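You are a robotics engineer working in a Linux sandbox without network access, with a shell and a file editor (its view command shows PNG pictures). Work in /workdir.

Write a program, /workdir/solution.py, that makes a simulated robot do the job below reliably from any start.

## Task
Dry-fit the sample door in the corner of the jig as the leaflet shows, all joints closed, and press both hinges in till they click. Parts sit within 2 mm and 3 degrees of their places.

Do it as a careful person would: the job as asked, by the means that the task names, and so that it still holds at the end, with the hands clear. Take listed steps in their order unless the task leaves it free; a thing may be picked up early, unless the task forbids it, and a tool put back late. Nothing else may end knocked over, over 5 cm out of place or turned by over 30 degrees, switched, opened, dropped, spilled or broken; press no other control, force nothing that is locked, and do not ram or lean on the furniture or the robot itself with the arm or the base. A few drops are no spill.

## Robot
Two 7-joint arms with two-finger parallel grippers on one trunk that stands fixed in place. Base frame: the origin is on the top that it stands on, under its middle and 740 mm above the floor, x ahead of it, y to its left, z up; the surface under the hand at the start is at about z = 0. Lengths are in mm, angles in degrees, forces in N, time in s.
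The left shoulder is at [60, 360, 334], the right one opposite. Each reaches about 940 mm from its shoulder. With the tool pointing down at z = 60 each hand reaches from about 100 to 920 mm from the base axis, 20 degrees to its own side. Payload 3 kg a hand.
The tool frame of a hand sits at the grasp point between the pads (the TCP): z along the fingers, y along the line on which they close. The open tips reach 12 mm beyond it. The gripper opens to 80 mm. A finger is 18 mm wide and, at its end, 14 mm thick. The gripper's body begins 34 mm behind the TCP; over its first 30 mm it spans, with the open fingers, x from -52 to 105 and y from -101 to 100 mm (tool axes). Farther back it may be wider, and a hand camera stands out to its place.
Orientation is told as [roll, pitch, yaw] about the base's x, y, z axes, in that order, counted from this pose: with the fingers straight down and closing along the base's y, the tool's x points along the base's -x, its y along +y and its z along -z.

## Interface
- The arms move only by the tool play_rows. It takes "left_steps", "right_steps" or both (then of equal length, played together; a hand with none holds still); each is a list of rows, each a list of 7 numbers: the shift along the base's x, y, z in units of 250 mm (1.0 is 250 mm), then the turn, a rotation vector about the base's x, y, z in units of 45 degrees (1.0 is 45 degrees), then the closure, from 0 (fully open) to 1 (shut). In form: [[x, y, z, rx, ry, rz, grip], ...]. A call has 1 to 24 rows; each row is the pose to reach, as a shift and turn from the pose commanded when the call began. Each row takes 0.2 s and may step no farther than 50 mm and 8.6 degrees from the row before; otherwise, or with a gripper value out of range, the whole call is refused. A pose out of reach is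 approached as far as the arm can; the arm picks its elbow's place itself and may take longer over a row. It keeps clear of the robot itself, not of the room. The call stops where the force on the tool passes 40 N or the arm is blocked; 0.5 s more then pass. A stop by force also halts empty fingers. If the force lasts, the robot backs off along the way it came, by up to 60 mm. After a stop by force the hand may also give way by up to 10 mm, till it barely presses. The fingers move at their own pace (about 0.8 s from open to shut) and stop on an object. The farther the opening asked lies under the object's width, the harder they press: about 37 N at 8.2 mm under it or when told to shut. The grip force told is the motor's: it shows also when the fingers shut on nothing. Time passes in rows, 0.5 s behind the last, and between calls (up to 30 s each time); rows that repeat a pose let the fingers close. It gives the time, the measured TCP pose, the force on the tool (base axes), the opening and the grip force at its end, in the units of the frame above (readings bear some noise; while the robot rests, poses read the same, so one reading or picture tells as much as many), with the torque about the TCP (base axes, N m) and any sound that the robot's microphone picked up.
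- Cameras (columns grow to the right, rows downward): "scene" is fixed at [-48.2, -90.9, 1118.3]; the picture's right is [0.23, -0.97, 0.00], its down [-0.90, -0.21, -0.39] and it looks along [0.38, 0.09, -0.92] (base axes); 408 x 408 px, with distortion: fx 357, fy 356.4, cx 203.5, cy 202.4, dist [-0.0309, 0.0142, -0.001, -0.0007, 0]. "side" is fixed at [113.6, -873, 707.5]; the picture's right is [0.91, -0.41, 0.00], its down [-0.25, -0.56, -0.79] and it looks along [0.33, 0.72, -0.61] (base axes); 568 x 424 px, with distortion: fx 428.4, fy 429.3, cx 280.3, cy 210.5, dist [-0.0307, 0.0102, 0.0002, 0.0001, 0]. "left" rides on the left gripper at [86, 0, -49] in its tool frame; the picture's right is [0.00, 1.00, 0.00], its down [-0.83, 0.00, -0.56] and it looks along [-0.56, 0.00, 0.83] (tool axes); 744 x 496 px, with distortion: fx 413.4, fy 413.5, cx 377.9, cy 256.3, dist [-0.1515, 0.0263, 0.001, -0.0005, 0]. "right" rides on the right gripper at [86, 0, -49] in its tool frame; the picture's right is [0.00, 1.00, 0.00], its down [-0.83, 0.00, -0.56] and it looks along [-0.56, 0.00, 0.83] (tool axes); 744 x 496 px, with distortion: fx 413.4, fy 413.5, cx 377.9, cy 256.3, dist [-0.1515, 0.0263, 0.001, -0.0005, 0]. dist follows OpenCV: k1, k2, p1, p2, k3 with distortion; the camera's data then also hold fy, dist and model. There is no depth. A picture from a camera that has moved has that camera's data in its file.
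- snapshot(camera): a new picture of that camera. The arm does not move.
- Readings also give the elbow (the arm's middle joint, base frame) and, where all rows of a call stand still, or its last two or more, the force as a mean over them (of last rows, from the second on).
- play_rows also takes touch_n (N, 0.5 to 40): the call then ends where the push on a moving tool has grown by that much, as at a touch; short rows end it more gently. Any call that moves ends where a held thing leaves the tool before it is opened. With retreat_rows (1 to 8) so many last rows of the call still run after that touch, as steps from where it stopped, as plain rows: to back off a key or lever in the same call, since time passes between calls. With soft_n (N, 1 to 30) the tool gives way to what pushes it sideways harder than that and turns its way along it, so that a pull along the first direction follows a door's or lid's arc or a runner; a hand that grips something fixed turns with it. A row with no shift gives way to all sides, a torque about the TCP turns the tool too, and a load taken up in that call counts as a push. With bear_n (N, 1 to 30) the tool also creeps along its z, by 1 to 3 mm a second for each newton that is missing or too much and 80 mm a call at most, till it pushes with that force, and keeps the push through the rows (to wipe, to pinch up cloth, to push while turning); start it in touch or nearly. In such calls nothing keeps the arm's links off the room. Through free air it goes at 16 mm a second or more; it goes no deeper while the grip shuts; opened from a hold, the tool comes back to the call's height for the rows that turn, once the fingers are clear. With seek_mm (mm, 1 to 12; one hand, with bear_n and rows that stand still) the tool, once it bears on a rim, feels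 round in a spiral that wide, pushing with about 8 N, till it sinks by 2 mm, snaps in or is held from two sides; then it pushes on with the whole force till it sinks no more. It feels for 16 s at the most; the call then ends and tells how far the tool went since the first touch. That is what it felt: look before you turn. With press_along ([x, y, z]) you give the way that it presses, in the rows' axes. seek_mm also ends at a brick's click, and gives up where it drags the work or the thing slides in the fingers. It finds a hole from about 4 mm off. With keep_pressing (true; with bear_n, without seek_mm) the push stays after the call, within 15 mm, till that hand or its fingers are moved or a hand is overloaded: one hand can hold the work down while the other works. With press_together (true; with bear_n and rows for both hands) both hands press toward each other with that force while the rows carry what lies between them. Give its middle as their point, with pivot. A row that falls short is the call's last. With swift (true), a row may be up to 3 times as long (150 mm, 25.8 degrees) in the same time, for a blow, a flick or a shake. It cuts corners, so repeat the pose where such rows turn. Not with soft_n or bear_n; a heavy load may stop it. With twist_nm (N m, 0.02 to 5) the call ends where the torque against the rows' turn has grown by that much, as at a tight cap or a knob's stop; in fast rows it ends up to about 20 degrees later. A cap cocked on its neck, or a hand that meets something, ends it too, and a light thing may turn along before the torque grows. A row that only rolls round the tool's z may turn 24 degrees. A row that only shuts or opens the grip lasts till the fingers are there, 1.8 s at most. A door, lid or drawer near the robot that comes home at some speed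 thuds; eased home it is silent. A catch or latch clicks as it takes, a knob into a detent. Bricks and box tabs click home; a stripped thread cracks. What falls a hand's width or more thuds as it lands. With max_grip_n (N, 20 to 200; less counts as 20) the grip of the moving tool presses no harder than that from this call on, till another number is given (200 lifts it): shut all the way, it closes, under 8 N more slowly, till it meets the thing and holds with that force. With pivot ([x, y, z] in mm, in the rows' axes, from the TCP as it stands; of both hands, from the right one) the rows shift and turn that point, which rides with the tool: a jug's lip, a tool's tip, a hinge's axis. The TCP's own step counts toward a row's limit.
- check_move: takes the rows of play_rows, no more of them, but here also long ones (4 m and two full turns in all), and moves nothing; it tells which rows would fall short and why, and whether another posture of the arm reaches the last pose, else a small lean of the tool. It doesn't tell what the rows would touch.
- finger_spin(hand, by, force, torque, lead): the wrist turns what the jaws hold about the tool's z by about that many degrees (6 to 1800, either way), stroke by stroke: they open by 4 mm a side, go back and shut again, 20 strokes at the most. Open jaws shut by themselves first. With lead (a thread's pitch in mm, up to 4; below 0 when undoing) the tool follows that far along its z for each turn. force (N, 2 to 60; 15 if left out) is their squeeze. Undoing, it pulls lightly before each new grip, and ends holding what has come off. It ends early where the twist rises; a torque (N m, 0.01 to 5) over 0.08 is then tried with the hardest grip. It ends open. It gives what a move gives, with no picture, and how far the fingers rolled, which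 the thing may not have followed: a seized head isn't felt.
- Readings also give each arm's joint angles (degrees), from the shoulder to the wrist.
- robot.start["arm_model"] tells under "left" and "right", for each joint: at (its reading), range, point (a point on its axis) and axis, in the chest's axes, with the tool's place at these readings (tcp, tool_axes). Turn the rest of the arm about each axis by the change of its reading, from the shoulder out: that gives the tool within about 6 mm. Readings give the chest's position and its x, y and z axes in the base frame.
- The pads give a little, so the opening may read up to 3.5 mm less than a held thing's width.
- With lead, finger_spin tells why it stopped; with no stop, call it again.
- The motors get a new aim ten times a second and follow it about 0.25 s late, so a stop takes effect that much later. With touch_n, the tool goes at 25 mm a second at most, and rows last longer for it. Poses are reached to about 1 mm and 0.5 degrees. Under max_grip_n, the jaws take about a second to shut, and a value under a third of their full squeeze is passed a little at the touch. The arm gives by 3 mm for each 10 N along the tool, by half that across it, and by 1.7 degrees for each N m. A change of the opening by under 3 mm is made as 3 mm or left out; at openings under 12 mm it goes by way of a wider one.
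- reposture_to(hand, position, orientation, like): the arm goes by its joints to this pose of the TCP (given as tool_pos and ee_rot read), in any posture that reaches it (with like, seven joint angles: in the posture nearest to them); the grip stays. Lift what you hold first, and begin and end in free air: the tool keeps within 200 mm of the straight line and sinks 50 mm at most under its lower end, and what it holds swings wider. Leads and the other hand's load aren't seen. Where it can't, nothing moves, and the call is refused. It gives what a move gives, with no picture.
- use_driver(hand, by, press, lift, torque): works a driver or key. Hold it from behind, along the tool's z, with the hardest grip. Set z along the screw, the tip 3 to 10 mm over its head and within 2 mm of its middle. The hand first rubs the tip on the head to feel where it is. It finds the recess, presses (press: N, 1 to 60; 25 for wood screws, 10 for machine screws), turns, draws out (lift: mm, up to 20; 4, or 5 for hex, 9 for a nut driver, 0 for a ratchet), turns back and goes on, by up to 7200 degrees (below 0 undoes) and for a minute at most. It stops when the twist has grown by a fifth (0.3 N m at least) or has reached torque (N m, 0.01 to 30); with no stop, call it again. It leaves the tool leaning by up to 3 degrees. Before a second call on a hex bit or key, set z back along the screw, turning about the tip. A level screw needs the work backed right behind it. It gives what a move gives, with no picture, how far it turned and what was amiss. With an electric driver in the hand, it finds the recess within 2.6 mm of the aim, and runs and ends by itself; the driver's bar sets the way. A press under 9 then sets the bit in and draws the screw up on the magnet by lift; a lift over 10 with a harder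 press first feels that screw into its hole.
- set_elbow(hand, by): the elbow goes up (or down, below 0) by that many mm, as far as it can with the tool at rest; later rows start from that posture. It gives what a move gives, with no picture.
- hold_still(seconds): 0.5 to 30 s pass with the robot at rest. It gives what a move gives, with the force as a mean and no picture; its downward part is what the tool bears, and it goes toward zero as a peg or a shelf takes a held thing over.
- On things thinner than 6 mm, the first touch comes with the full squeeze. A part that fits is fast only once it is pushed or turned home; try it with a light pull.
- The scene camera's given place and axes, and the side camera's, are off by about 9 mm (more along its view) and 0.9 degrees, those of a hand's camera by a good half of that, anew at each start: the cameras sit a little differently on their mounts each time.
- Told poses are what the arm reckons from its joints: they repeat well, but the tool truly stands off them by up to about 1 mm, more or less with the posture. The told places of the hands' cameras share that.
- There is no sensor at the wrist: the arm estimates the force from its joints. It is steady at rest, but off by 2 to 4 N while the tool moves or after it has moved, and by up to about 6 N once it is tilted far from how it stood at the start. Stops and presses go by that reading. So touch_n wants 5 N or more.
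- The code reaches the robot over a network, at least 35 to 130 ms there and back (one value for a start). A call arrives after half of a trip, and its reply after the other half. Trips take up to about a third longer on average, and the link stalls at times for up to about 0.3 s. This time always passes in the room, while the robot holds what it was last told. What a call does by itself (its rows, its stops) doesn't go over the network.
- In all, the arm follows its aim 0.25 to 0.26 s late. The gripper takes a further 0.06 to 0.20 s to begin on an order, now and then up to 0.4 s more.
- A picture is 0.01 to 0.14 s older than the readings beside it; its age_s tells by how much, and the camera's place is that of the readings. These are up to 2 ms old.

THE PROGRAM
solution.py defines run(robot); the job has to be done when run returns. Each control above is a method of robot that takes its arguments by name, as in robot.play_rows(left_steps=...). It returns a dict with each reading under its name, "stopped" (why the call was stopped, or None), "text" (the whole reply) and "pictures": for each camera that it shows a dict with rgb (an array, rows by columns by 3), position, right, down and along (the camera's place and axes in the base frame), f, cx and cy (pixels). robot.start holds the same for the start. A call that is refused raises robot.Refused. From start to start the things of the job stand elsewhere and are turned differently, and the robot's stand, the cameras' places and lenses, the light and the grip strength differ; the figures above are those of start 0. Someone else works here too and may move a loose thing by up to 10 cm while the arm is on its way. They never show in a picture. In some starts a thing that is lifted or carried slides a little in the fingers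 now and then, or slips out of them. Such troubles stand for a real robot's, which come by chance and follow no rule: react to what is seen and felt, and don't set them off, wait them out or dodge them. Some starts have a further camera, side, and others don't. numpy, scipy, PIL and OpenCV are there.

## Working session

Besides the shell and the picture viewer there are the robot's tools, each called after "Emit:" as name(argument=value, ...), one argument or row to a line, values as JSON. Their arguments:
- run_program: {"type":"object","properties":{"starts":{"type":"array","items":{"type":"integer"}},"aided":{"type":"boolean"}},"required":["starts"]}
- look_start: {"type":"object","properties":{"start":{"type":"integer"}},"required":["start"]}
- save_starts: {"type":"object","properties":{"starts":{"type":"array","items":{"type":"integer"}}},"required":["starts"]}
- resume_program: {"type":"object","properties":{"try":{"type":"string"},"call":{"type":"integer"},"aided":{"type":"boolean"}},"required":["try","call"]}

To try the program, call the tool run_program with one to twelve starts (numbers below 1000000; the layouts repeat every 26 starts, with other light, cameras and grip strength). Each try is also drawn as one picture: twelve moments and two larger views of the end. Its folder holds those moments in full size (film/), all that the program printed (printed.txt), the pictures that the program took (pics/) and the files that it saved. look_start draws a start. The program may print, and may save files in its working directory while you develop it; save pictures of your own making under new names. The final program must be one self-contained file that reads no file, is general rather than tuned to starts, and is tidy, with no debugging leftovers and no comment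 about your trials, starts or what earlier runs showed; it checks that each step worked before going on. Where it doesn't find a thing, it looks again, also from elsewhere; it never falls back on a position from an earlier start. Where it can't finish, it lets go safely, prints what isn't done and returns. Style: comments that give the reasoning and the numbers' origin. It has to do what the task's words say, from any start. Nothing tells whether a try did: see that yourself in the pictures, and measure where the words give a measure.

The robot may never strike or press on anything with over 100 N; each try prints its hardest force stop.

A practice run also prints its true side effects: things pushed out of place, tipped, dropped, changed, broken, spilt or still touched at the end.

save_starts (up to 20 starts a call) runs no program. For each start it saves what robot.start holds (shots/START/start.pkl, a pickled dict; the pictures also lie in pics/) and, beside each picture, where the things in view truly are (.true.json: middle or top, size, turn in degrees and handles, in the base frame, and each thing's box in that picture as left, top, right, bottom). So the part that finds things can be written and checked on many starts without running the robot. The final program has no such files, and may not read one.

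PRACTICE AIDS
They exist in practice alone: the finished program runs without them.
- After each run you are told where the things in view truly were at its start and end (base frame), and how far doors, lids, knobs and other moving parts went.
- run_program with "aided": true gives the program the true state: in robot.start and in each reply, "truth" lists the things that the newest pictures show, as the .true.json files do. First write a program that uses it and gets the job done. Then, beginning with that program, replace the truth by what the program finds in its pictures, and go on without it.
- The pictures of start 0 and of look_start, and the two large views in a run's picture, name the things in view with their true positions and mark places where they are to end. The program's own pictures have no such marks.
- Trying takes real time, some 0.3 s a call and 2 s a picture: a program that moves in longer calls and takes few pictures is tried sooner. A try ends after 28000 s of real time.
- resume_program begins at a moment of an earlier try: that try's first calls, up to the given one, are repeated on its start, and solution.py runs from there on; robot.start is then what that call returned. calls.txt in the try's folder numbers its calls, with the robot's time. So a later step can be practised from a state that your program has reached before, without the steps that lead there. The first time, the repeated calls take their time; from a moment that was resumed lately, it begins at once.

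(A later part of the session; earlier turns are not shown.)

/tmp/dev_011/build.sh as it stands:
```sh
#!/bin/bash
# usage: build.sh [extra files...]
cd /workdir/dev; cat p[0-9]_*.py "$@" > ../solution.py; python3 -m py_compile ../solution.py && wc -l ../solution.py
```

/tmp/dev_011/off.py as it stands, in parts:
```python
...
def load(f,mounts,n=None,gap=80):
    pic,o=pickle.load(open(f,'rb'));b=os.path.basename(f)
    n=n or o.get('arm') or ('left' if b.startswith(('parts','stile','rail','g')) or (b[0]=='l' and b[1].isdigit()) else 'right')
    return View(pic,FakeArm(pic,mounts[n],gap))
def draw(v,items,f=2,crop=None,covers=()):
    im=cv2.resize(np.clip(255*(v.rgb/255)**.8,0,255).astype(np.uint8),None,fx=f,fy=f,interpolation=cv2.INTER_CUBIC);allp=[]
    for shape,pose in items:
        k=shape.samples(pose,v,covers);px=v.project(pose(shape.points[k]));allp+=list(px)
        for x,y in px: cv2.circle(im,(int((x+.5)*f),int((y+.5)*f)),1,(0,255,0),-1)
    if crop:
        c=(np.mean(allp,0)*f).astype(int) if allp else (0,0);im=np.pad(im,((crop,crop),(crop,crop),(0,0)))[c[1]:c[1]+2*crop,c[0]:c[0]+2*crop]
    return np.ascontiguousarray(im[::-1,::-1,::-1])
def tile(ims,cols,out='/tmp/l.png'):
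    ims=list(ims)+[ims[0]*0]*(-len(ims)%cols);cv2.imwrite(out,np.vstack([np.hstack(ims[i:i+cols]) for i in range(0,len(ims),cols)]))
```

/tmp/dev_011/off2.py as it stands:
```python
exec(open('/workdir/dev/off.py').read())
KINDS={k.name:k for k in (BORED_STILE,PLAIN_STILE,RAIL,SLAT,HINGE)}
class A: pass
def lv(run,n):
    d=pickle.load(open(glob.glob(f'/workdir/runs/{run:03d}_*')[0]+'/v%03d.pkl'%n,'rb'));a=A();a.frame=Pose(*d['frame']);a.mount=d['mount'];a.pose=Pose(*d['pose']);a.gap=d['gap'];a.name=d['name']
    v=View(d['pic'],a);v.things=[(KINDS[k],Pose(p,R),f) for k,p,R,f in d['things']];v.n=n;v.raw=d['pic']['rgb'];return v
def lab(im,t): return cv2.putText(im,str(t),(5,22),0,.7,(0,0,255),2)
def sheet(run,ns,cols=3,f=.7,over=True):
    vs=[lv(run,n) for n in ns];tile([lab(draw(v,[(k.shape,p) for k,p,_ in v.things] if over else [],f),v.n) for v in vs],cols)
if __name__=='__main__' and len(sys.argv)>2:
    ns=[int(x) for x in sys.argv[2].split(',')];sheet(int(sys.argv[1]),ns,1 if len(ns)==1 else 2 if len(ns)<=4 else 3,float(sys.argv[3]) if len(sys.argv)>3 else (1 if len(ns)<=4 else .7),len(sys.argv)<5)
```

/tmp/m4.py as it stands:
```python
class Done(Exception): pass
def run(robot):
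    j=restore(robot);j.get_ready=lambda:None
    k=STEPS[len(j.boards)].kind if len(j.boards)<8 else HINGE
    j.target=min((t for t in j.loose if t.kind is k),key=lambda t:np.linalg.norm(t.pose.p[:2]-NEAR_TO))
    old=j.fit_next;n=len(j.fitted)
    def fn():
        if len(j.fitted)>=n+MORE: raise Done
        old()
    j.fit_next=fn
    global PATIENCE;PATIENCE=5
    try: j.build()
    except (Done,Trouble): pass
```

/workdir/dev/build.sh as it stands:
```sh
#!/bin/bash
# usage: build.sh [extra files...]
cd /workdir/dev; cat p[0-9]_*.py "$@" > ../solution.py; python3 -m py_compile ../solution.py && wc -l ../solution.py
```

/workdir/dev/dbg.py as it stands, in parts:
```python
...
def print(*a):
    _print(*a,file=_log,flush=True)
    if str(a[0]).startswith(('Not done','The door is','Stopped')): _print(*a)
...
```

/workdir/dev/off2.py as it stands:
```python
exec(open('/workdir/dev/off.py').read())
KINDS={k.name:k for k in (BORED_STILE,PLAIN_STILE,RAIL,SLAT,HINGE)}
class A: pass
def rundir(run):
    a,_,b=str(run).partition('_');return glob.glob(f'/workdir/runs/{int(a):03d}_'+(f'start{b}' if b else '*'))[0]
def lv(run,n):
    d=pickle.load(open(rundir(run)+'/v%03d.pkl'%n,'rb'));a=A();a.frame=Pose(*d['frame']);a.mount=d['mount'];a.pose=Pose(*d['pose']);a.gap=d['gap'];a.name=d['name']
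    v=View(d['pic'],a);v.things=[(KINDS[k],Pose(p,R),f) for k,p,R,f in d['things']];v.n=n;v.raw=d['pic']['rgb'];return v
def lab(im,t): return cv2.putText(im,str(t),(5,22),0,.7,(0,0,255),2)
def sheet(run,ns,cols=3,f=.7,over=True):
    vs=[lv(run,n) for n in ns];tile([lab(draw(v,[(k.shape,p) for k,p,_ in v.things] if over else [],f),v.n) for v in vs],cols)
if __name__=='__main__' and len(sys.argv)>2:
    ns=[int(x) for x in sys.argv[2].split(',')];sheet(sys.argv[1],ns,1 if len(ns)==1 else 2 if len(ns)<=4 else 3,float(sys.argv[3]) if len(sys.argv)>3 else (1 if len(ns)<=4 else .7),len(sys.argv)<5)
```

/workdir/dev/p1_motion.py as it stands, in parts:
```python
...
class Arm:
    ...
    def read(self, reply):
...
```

View /tmp/l.png

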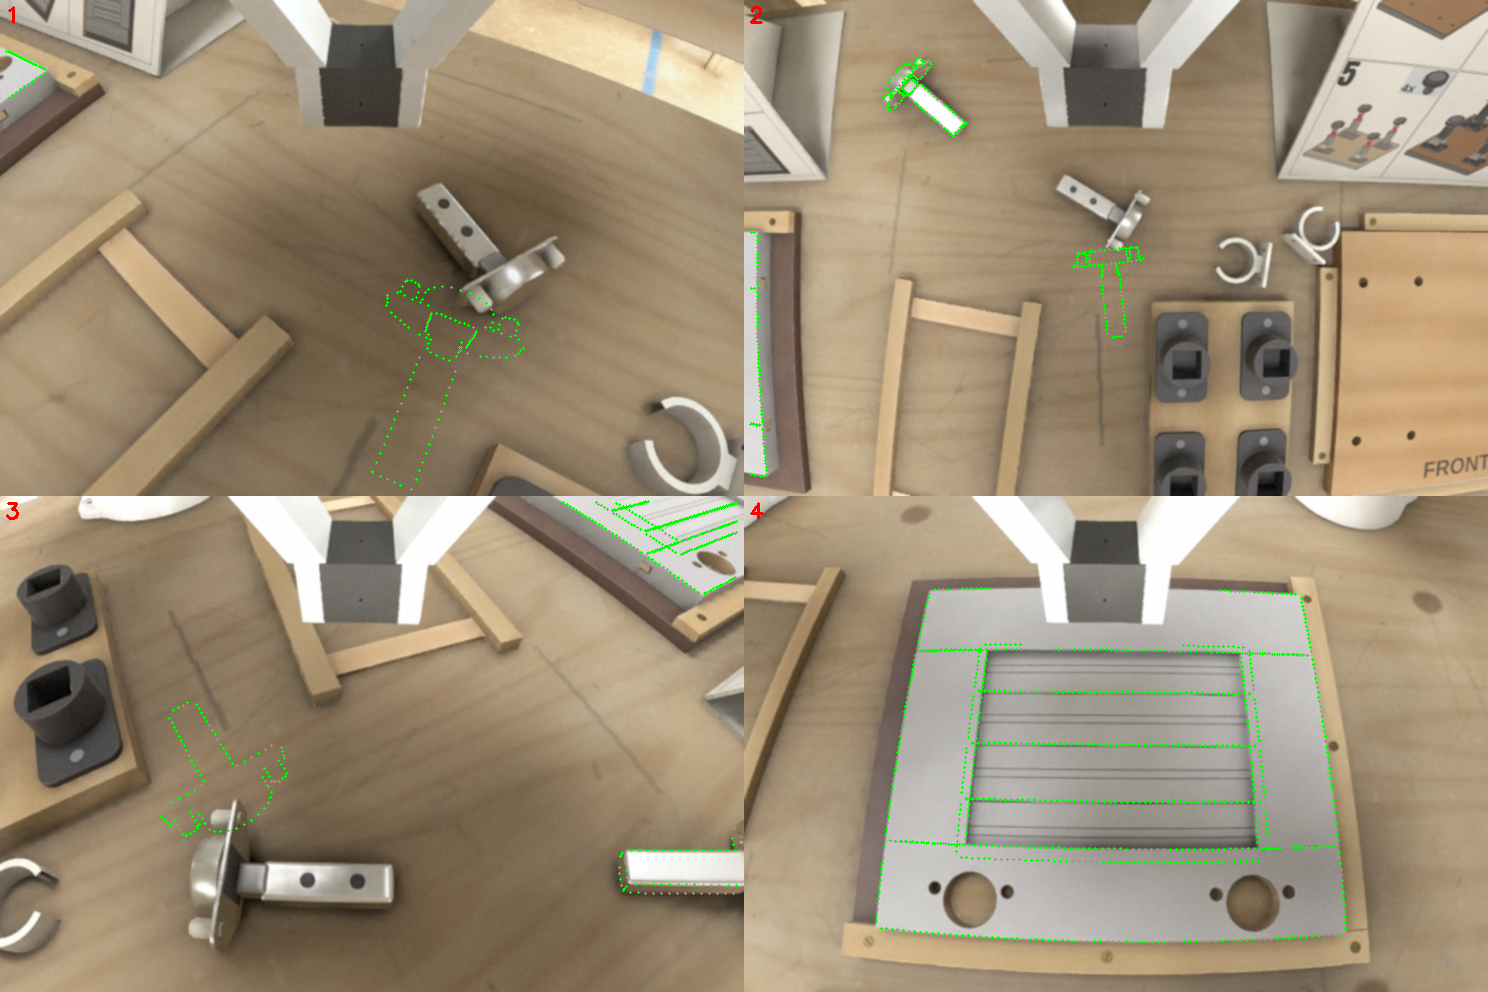

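```bash
cd /workdir && cat > /tmp/v.py <<'E'
import sys
sys.argv=sys.argv[:1]
exec(open('/workdir/dev/off2.py').read())
ims=[]
for run,n in (('32_141',20),('32_141',21),('34_141',1),('34_141',4),('34_141',6),('34_141',7)):
    v=lv(run,n);ims.append(lab(draw(v,[],.7),f'{run} {n}'))
tile(ims,3)
E
python3 /tmp/v.py; grep -n "" runs/032_start141/log.txt | grep -n -i "trouble\|stopped" | head; python3 - <<'E'
import json,glob
for f in glob.glob('/workdir/shots/11/*.true.json')+glob.glob('/workdir/shots/11/pics/*.true.json'):
    d=json.load(open(f));
    for t in (d if isinstance(d,list) else d.get('things',[])):
        if 'clip' in str(t.get('name')) or 'mount' in str(t.get('name')): print(f[-25:],t)
E
```

```text
31:31:  TROUBLE the rail is not where it was
92:92:  move r t758 aim [-47.7 630.7  14.8] d [-0.1 -0.4  0. ] F [0.1 1.5 1.9] gap 38.8 J [9, 29, -7, 136, 40, 16, 55] stopped in row 5 (right hand): the force on the tool changed by as much as  
93:93:  TROUBLE the fingers met something on their way down
104:104:  move r t786 aim [  6.3 651.   15.5] d [-0.3  0.5  0. ] F [1.  1.2 3. ] gap 69.2 J [11, 33, -8, 126, -17, 54, -19] stopped in row 5 (right hand): the force on the tool changed by as much as  
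105:105:  TROUBLE the fingers met something on their way down
116:116:  move r t823 aim [-49.7 626.5 109.4] d [0. 0. 0.] F [0.4 2.2 1.8] gap 0.0 J [15, 16, -12, 136, -30, 35, -57] stopped in row 8 (right hand): the held thing left the tool; the commanded  
117:117:   TEXT stopped in row 8 (right hand): the held thing left the tool; the commanded pose is now the measured one | right joints allow a turn about the tool's z of: [240.0, -160.0] / stopped in row 8 (right hand): the held thing left the tool; the commanded pose is now the measured one
118:118:  TROUBLE the right hand was stopped near [-50. 627. 109.]: stopped in row 8 (right hand): the held thing left the tool; the commanded pose is now the measured one
137:137:  TROUBLE no arm reaches there
146:146:  TROUBLE a hinge is nowhere to be seen
1/pics/000_side.true.json {'name': 'toe kick clip', 'centre': [495.0, -471.0, 14.0], 'size': [42.0, 46.0, 28.0], 'yaw': -96.0, 'tilt': 0, 'foot_top_z': [0.0, 28.0], 'box': [71, 252, 93, 274]}
1/pics/000_side.true.json {'name': 'leg mount', 'centre': [387.0, -472.0, 28.0], 'size': [84.0, 48.0, 40.0], 'yaw': 0.0, 'tilt': 0, 'foot_top_z': [8.0, 48.0], 'box': [79, 229, 98, 241]}
/pics/000_scene.true.json {'name': 'toe kick clip', 'centre': [495.0, -471.0, 14.0], 'size': [42.0, 46.0, 28.0], 'yaw': -96.0, 'tilt': 0, 'foot_top_z': [0.0, 28.0], 'box': [347, 228, 360, 243]}
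/pics/000_scene.true.json {'name': 'leg mount', 'centre': [387.0, -472.0, 28.0], 'size': [84.0, 48.0, 40.0], 'yaw': 0.0, 'tilt': 0, 'foot_top_z': [8.0, 48.0], 'box': [336, 248, 357, 269]}
/pics/000_right.true.json {'name': 'toe kick clip', 'centre': [495.0, -471.0, 14.0], 'size': [42.0, 46.0, 28.0], 'yaw': -96.0, 'tilt': 0, 'foot_top_z': [0.0, 28.0], 'box': [56, -22, 137, 53]}
/pics/000_right.true.json {'name': 'leg mount', 'centre': [387.0, -472.0, 28.0], 'size': [84.0, 48.0, 40.0], 'yaw': 0.0, 'tilt': 0, 'foot_top_z': [8.0, 48.0]}
1/pics/000_left.true.json {'name': 'toe kick clip', 'centre': [495.0, -471.0, 14.0], 'size': [42.0, 46.0, 28.0], 'yaw': -96.0, 'tilt': 0, 'foot_top_z': [0.0, 28.0]}
1/pics/000_left.true.json {'name': 'leg mount', 'centre': [387.0, -472.0, 28.0], 'size': [84.0, 48.0, 40.0], 'yaw': 0.0, 'tilt': 0, 'foot_top_z': [8.0, 48.0]}
```

View /tmp/l.png

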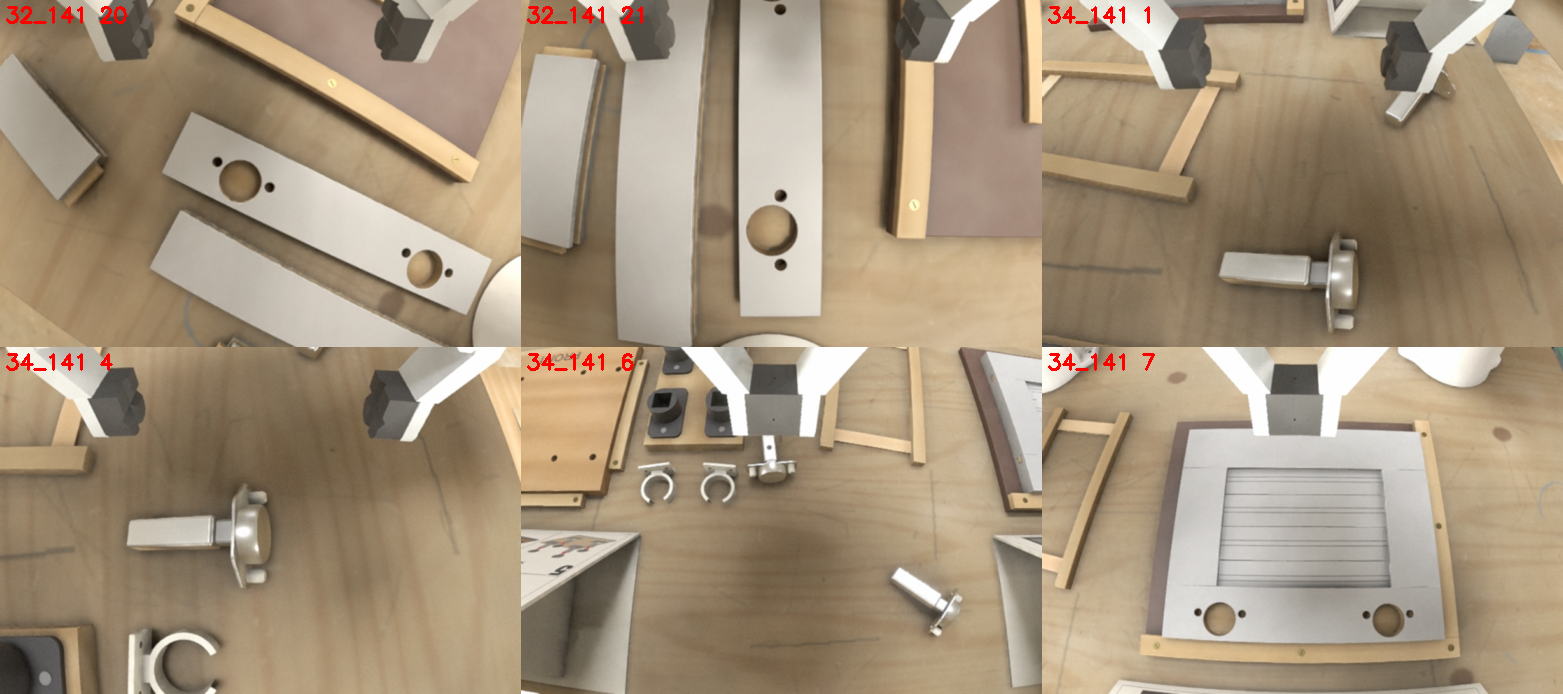

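```bash
cd /workdir && grep -n -B8 -A10 "> drag" runs/032_start142/log.txt | cut -c1-160 | head -40; grep snapshot runs/032_start142/calls.txt | awk '$2>235 && $2<285 {print NR, $0}'; for n in $(seq 0 25); do [ -s /tmp/dry$n.txt ] && (tail -1 /tmp/dry$n.txt | cut -c1-60; grep -c '!!' /tmp/dry$n.txt) | tr '\n' ' '; echo; done
```

```text
34-  OTHER POSTURE l [64, -1, -17, 135, 13, 58, 39] [40, -1, 7, 134, 14, 58, 39]
35-t254 REVIEW (0.7 0.2 0.4)
36-  TROUBLE no arm reaches there
37-  side not seen -1
38- groove rail [-201.8 -152.1   19. ] y-106.7 t0.0 False
39-t262 first rail offset [-330.35, -180.55, -12.0] yaw 73.34  t0.0
40- > lay
41-  TROUBLE no arm reaches there
42: > drag
43-  move l t275 aim [-193.7 -124.7   31.2] d [-0.4 -0.1  0. ] F [ 1.6 -0.  -0.1] gap 0.0 J [6, 42, 1, 105, -2, 33, -9] stopped in row 12 (left hand): the force
44-  dragged to [-117.5 -201.6   19. ] y-106.7 t0.0 l t279 aim [-107.  -174.7   61.2] d [ 0.8 -0.2 -0.2] F [ 1.3  0.4 -1.9] gap 0.0 J [1, 27, 1, 127, -1, 26, -1
45-  TROUBLE the rail had to be dragged out first
46- groove rail [-115.8 -201.8   19. ] y-107.1 t0.0 True
47-t296 first rail offset [-244.26, -230.31, -12.0] yaw 72.88  t0.0
48-t303 REVIEW (1.1 0.3 0.5)
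49-t308 first rail offset [-243.66, -230.48, -12.0] yaw 72.92  t0.0
50- > lay
51-t341 first rail offset [22.23, 11.47, 0.0] yaw 0.33  t0.0
52- > slide [0. 0.]
--
134-t789 slat 2 offset [23.69, -1.81, 0.0] yaw 1.10  t0.0
135- > push 0 [0. 0.]
136- > search
137-  OTHER POSTURE r [-12, 2, 39, 113, 12, 94, 23] [8, 1, 19, 114, 12, 94, 22]
138-  best measure [93] [106.2 155.   18. ] y90.3 t0.0 moved [-7.   3.8  0. ] s1.00 w1.00 k0.70
139-t812 slat 2 offset [-2.55, 2.63, -6.6] yaw 0.35  t0.0
140- > lay
141-  TROUBLE no arm reaches there
142: > drag
143-  move r t818 aim [106.2 155.   36.5] d [-0.2 -0.   0. ] F [ 0.8  1.4 -1. ] gap 0.0 J [45, 26, 2, 136, -3, 18, 47] stopped in row 6 (right hand): the force 
144-  move r t820 aim [106.6 154.   36.4] d [0. 0. 0.] F [ 0.7  0.6 -0.6] gap 0.0 J [45, 26, 2, 136, -3, 18, 48] stopped in row 2 (right hand): the force on the
145-   TEXT stopped in row 2 (right hand): the force on the tool passed its limit at 40 N (the readings are from after the stop); the commanded pose is now the 
146-  dragged to [106.6 154.   18. ] y90.3 t0.0 r t821 aim [106.6 154.   70.4] d [ 0.   0.7 -0.4] F [1.8 1.5 1.1] gap 0.0 J [45, 20, 2, 138, -3, 22, 47]  
147-  TROUBLE the slat had to be dragged out first
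148-  best measure [94] [108.9 156.   18. ] y89.9 t0.0 moved [2.3 2.  0. ] s0.74 w0.00 k0.71
149-t824 slat 2 offset [-0.26, 1.18, -0.8] yaw -0.15  t0.1
150-t830 REVIEW (0.4 -0.6 0.8) (1.0 0.2 0.8) (0.0 -1.2 0.3)
151-t841 slat 2 offset [1.42, 0.76, -0.8] yaw 0.24  t0.1
152- > push 0 [0. 0.]
--
31 156 239.2 s snapshot
32 158 240.9 s snapshot
33 160 243.7 s snapshot
34 164 249.8 s snapshot
35 167 254.2 s snapshot
36 170 258.8 s snapshot
37 173 262.6 s snapshot
38 184 284.7 s snapshot
0 [500. 110.] OK t801 cpu64 clo:l2 clo:l1 clo:l1 clo:l1 clo: 0 
1 [500. 160.] OK t821 cpu70 clo:l1 clo:l4 clo:l1 clo:l1 clo: 0 
2 [500. 160.] OK t803 cpu60 clo:l1 clo:l4 clo:l1 clo:l1 clo: 0 
3 [500. 260.] OK t817 cpu83 clo:l1 clo:l14 clo:l3 clo:l1 clo 0 
4 [500. 260.] OK t824 cpu82 clo:l1 clo:l14 clo:l3 clo:l1 clo 0 
5 [500. 160.] OK t806 cpu78 clo:l1 clo:l4 clo:l1 clo:l1 clo: 0 
6 [500. 260.] OK t824 cpu77 clo:l1 clo:l14 clo:l3 clo:l1 clo 0 






13 [500. 260.] OK t799 cpu74 clo:l1 clo:l14 clo:l3 clo:l1 cl 0 
14 [500. 260.] OK t797 cpu66 clo:l1 clo:l14 clo:l3 clo:l1 cl 0 
15 [450. 210.] OK t818 cpu64 clo:l1 clo:l18 clo:l3 clo:l1 cl 0 
16 [500. 260.] OK t804 cpu73 clo:l1 clo:l14 clo:l3 clo:l1 cl 0 
```

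```bash
cd /workdir && python3 dev/mkres.py 32_142 36 > /tmp/state.py; echo 'NEAR_TO=(-201,-152);MORE=1' >> /tmp/state.py; dev/build.sh dbg.py /tmp/state.py /tmp/m4.py
```

```text
2095 ../solution.py
```

Emit:
resume_program(
  try="032_start142",
  call=173,
)

```text
start 142: the program ran to its end; ended at 407 s after 96 calls; force stops 0; side effects: none; picture: runs/037_start142/film.png
truly, at the start (base frame, mm): bored stile middle [369.0, 249.0, 10.0], turned -1.0 degrees; door rail middle [312.0, 437.0, 10.0], turned -7.0 degrees; door rail middle [617.0, 366.0, 10.0], turned 77.0 degrees; plain stile middle [377.0, 347.0, 10.0], turned 3.0 degrees; beaded slat middle [245.0, -317.0, 15.0], turned -91.0 degrees; beaded slat middle [315.0, -321.0, 15.0], turned -92.0 degrees; beaded slat middle [385.0, -321.0, 15.0], turned -91.0 degrees; beaded slat middle [455.0, -324.0, 15.0], turned -92.0 degrees; cup hinge middle [592.0, -255.0, 9.0], turned 39.0 degrees; cup hinge middle [554.0, -327.0, 9.0], turned -23.0 degrees; leaflet middle [654.0, 3.0, 133.0], turned -90.0 degrees; slat rest middle [350.0, -320.0, 6.0], turned -92.0 degrees; line laser switch middle [915.0, 40.0, 273.0], turned to -0.0 degrees (shut 0.0, open 50.0); leg mount middle [387.0, -572.0, 28.0], turned 0.0 degrees; toe kick clip middle [495.0, -571.0, 14.0], turned -96.0 degrees; line laser middle [920.0, 35.0, 211.0], turned -90.0 degrees
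truly, at the end (base frame, mm): bored stile middle [472.0, 7.0, 22.0], turned -90.0 degrees; door rail middle [312.0, 437.0, 10.0], turned -7.0 degrees; door rail middle [368.0, 131.0, 22.0], turned 0.0 degrees; plain stile middle [377.0, 347.0, 10.0], turned 3.0 degrees; beaded slat middle [245.0, -317.0, 15.0], turned -91.0 degrees; beaded slat middle [315.0, -321.0, 15.0], turned -92.0 degrees; beaded slat middle [385.0, -321.0, 15.0], turned -91.0 degrees; beaded slat middle [455.0, -324.0, 15.0], turned -92.0 degrees; cup hinge middle [592.0, -255.0, 9.0], turned 39.0 degrees; cup hinge middle [554.0, -327.0, 9.0], turned -23.0 degrees; leaflet middle [654.0, 3.0, 133.0], turned -90.0 degrees; slat rest middle [350.0, -320.0, 6.0], turned -92.0 degrees
truly, parts that move: line laser switch turns from 0 (shut) to 50 (open) degrees: -0 at the start, -0 to -0 on the way, -0 at the end; moisture meter power button slides from 0 (shut) to 3 (open) mm: -0 at the start, -0 to -0 on the way, -0 at the end; palm sander switch turns from 0 (shut) to 50 (open) degrees: -0 at the start, -0 to -0 on the way, -0 at the end; laser measure read button slides from 0 (shut) to 3 (open) mm: -0 at the start, -0 to -0 on the way, -0 at the end
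```

```bash
cd /workdir && cut -c1-170 runs/037_start142/log.txt | head -30
```

```text
  TROUBLE no arm reaches there
  side not seen -1
 groove rail [-201.7 -152.2   19. ] y-106.7 t0.0 False
t269 first rail offset [-330.16, -180.65, -12.0] yaw 73.25  t0.0
  OTHER POSTURE l [64, -1, -17, 135, 13, 58, 39] [38, -1, 10, 135, 14, 58, 39]
t273 REVIEW (0.7 0.2 0.3)
  TROUBLE no arm reaches there
  side not seen -1
 groove rail [-201.1 -152.4   19. ] y-106.6 t0.0 False
t280 first rail offset [-329.58, -180.86, -12.0] yaw 73.36  t0.0
 > lay
  TROUBLE no arm reaches there
 > drag
  move l t291 aim [-201.1 -152.4   34.4] d [ 0.2 -0.2  0. ] F [ 1.9 -0.6  0. ] gap 0.0 J [-41, 55, 47, 117, 34, -3, 83] stopped in row 12 (left hand): the force on the to
  dragged to [-143.3 -154.    19. ] y-106.6 t0.0 l t295 aim [-141.1 -152.4   64.4] d [-0.1 -0.3  0.1] F [ 2.6 -0.4 -2. ] gap 0.0 J [-52, 50, 56, 131, 36, -8, 80]  
  TROUBLE the rail had to be dragged out first
  TROUBLE no arm reaches there
  side not seen -1
 groove rail [-142.8 -153.3   19. ] y-106.2 t0.0 False
t314 first rail offset [-271.34, -181.77, -12.0] yaw 73.84  t0.0
t318 REVIEW (1.1 0.3 0.5)
  OTHER POSTURE l [16, -1, 7, 145, -10, 24, -149] [32, -1, -9, 145, -12, 24, -148]
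  TROUBLE no arm reaches there
  side not seen -1
 groove rail [-143.  -153.1   19. ] y-106.2 t0.0 False
t329 first rail offset [-271.45, -181.58, -12.0] yaw 73.77  t0.0
 > lay
 groove rail [151.   40.2  31. ] y180.0 t0.0 True
t375 first rail offset [22.54, 11.74, 0.0] yaw -0.00  t0.0
 > slide [0. 0.]
```

```bash
cd /workdir && dev/build.sh dbg.py
```

```text
2065 ../solution.py
```

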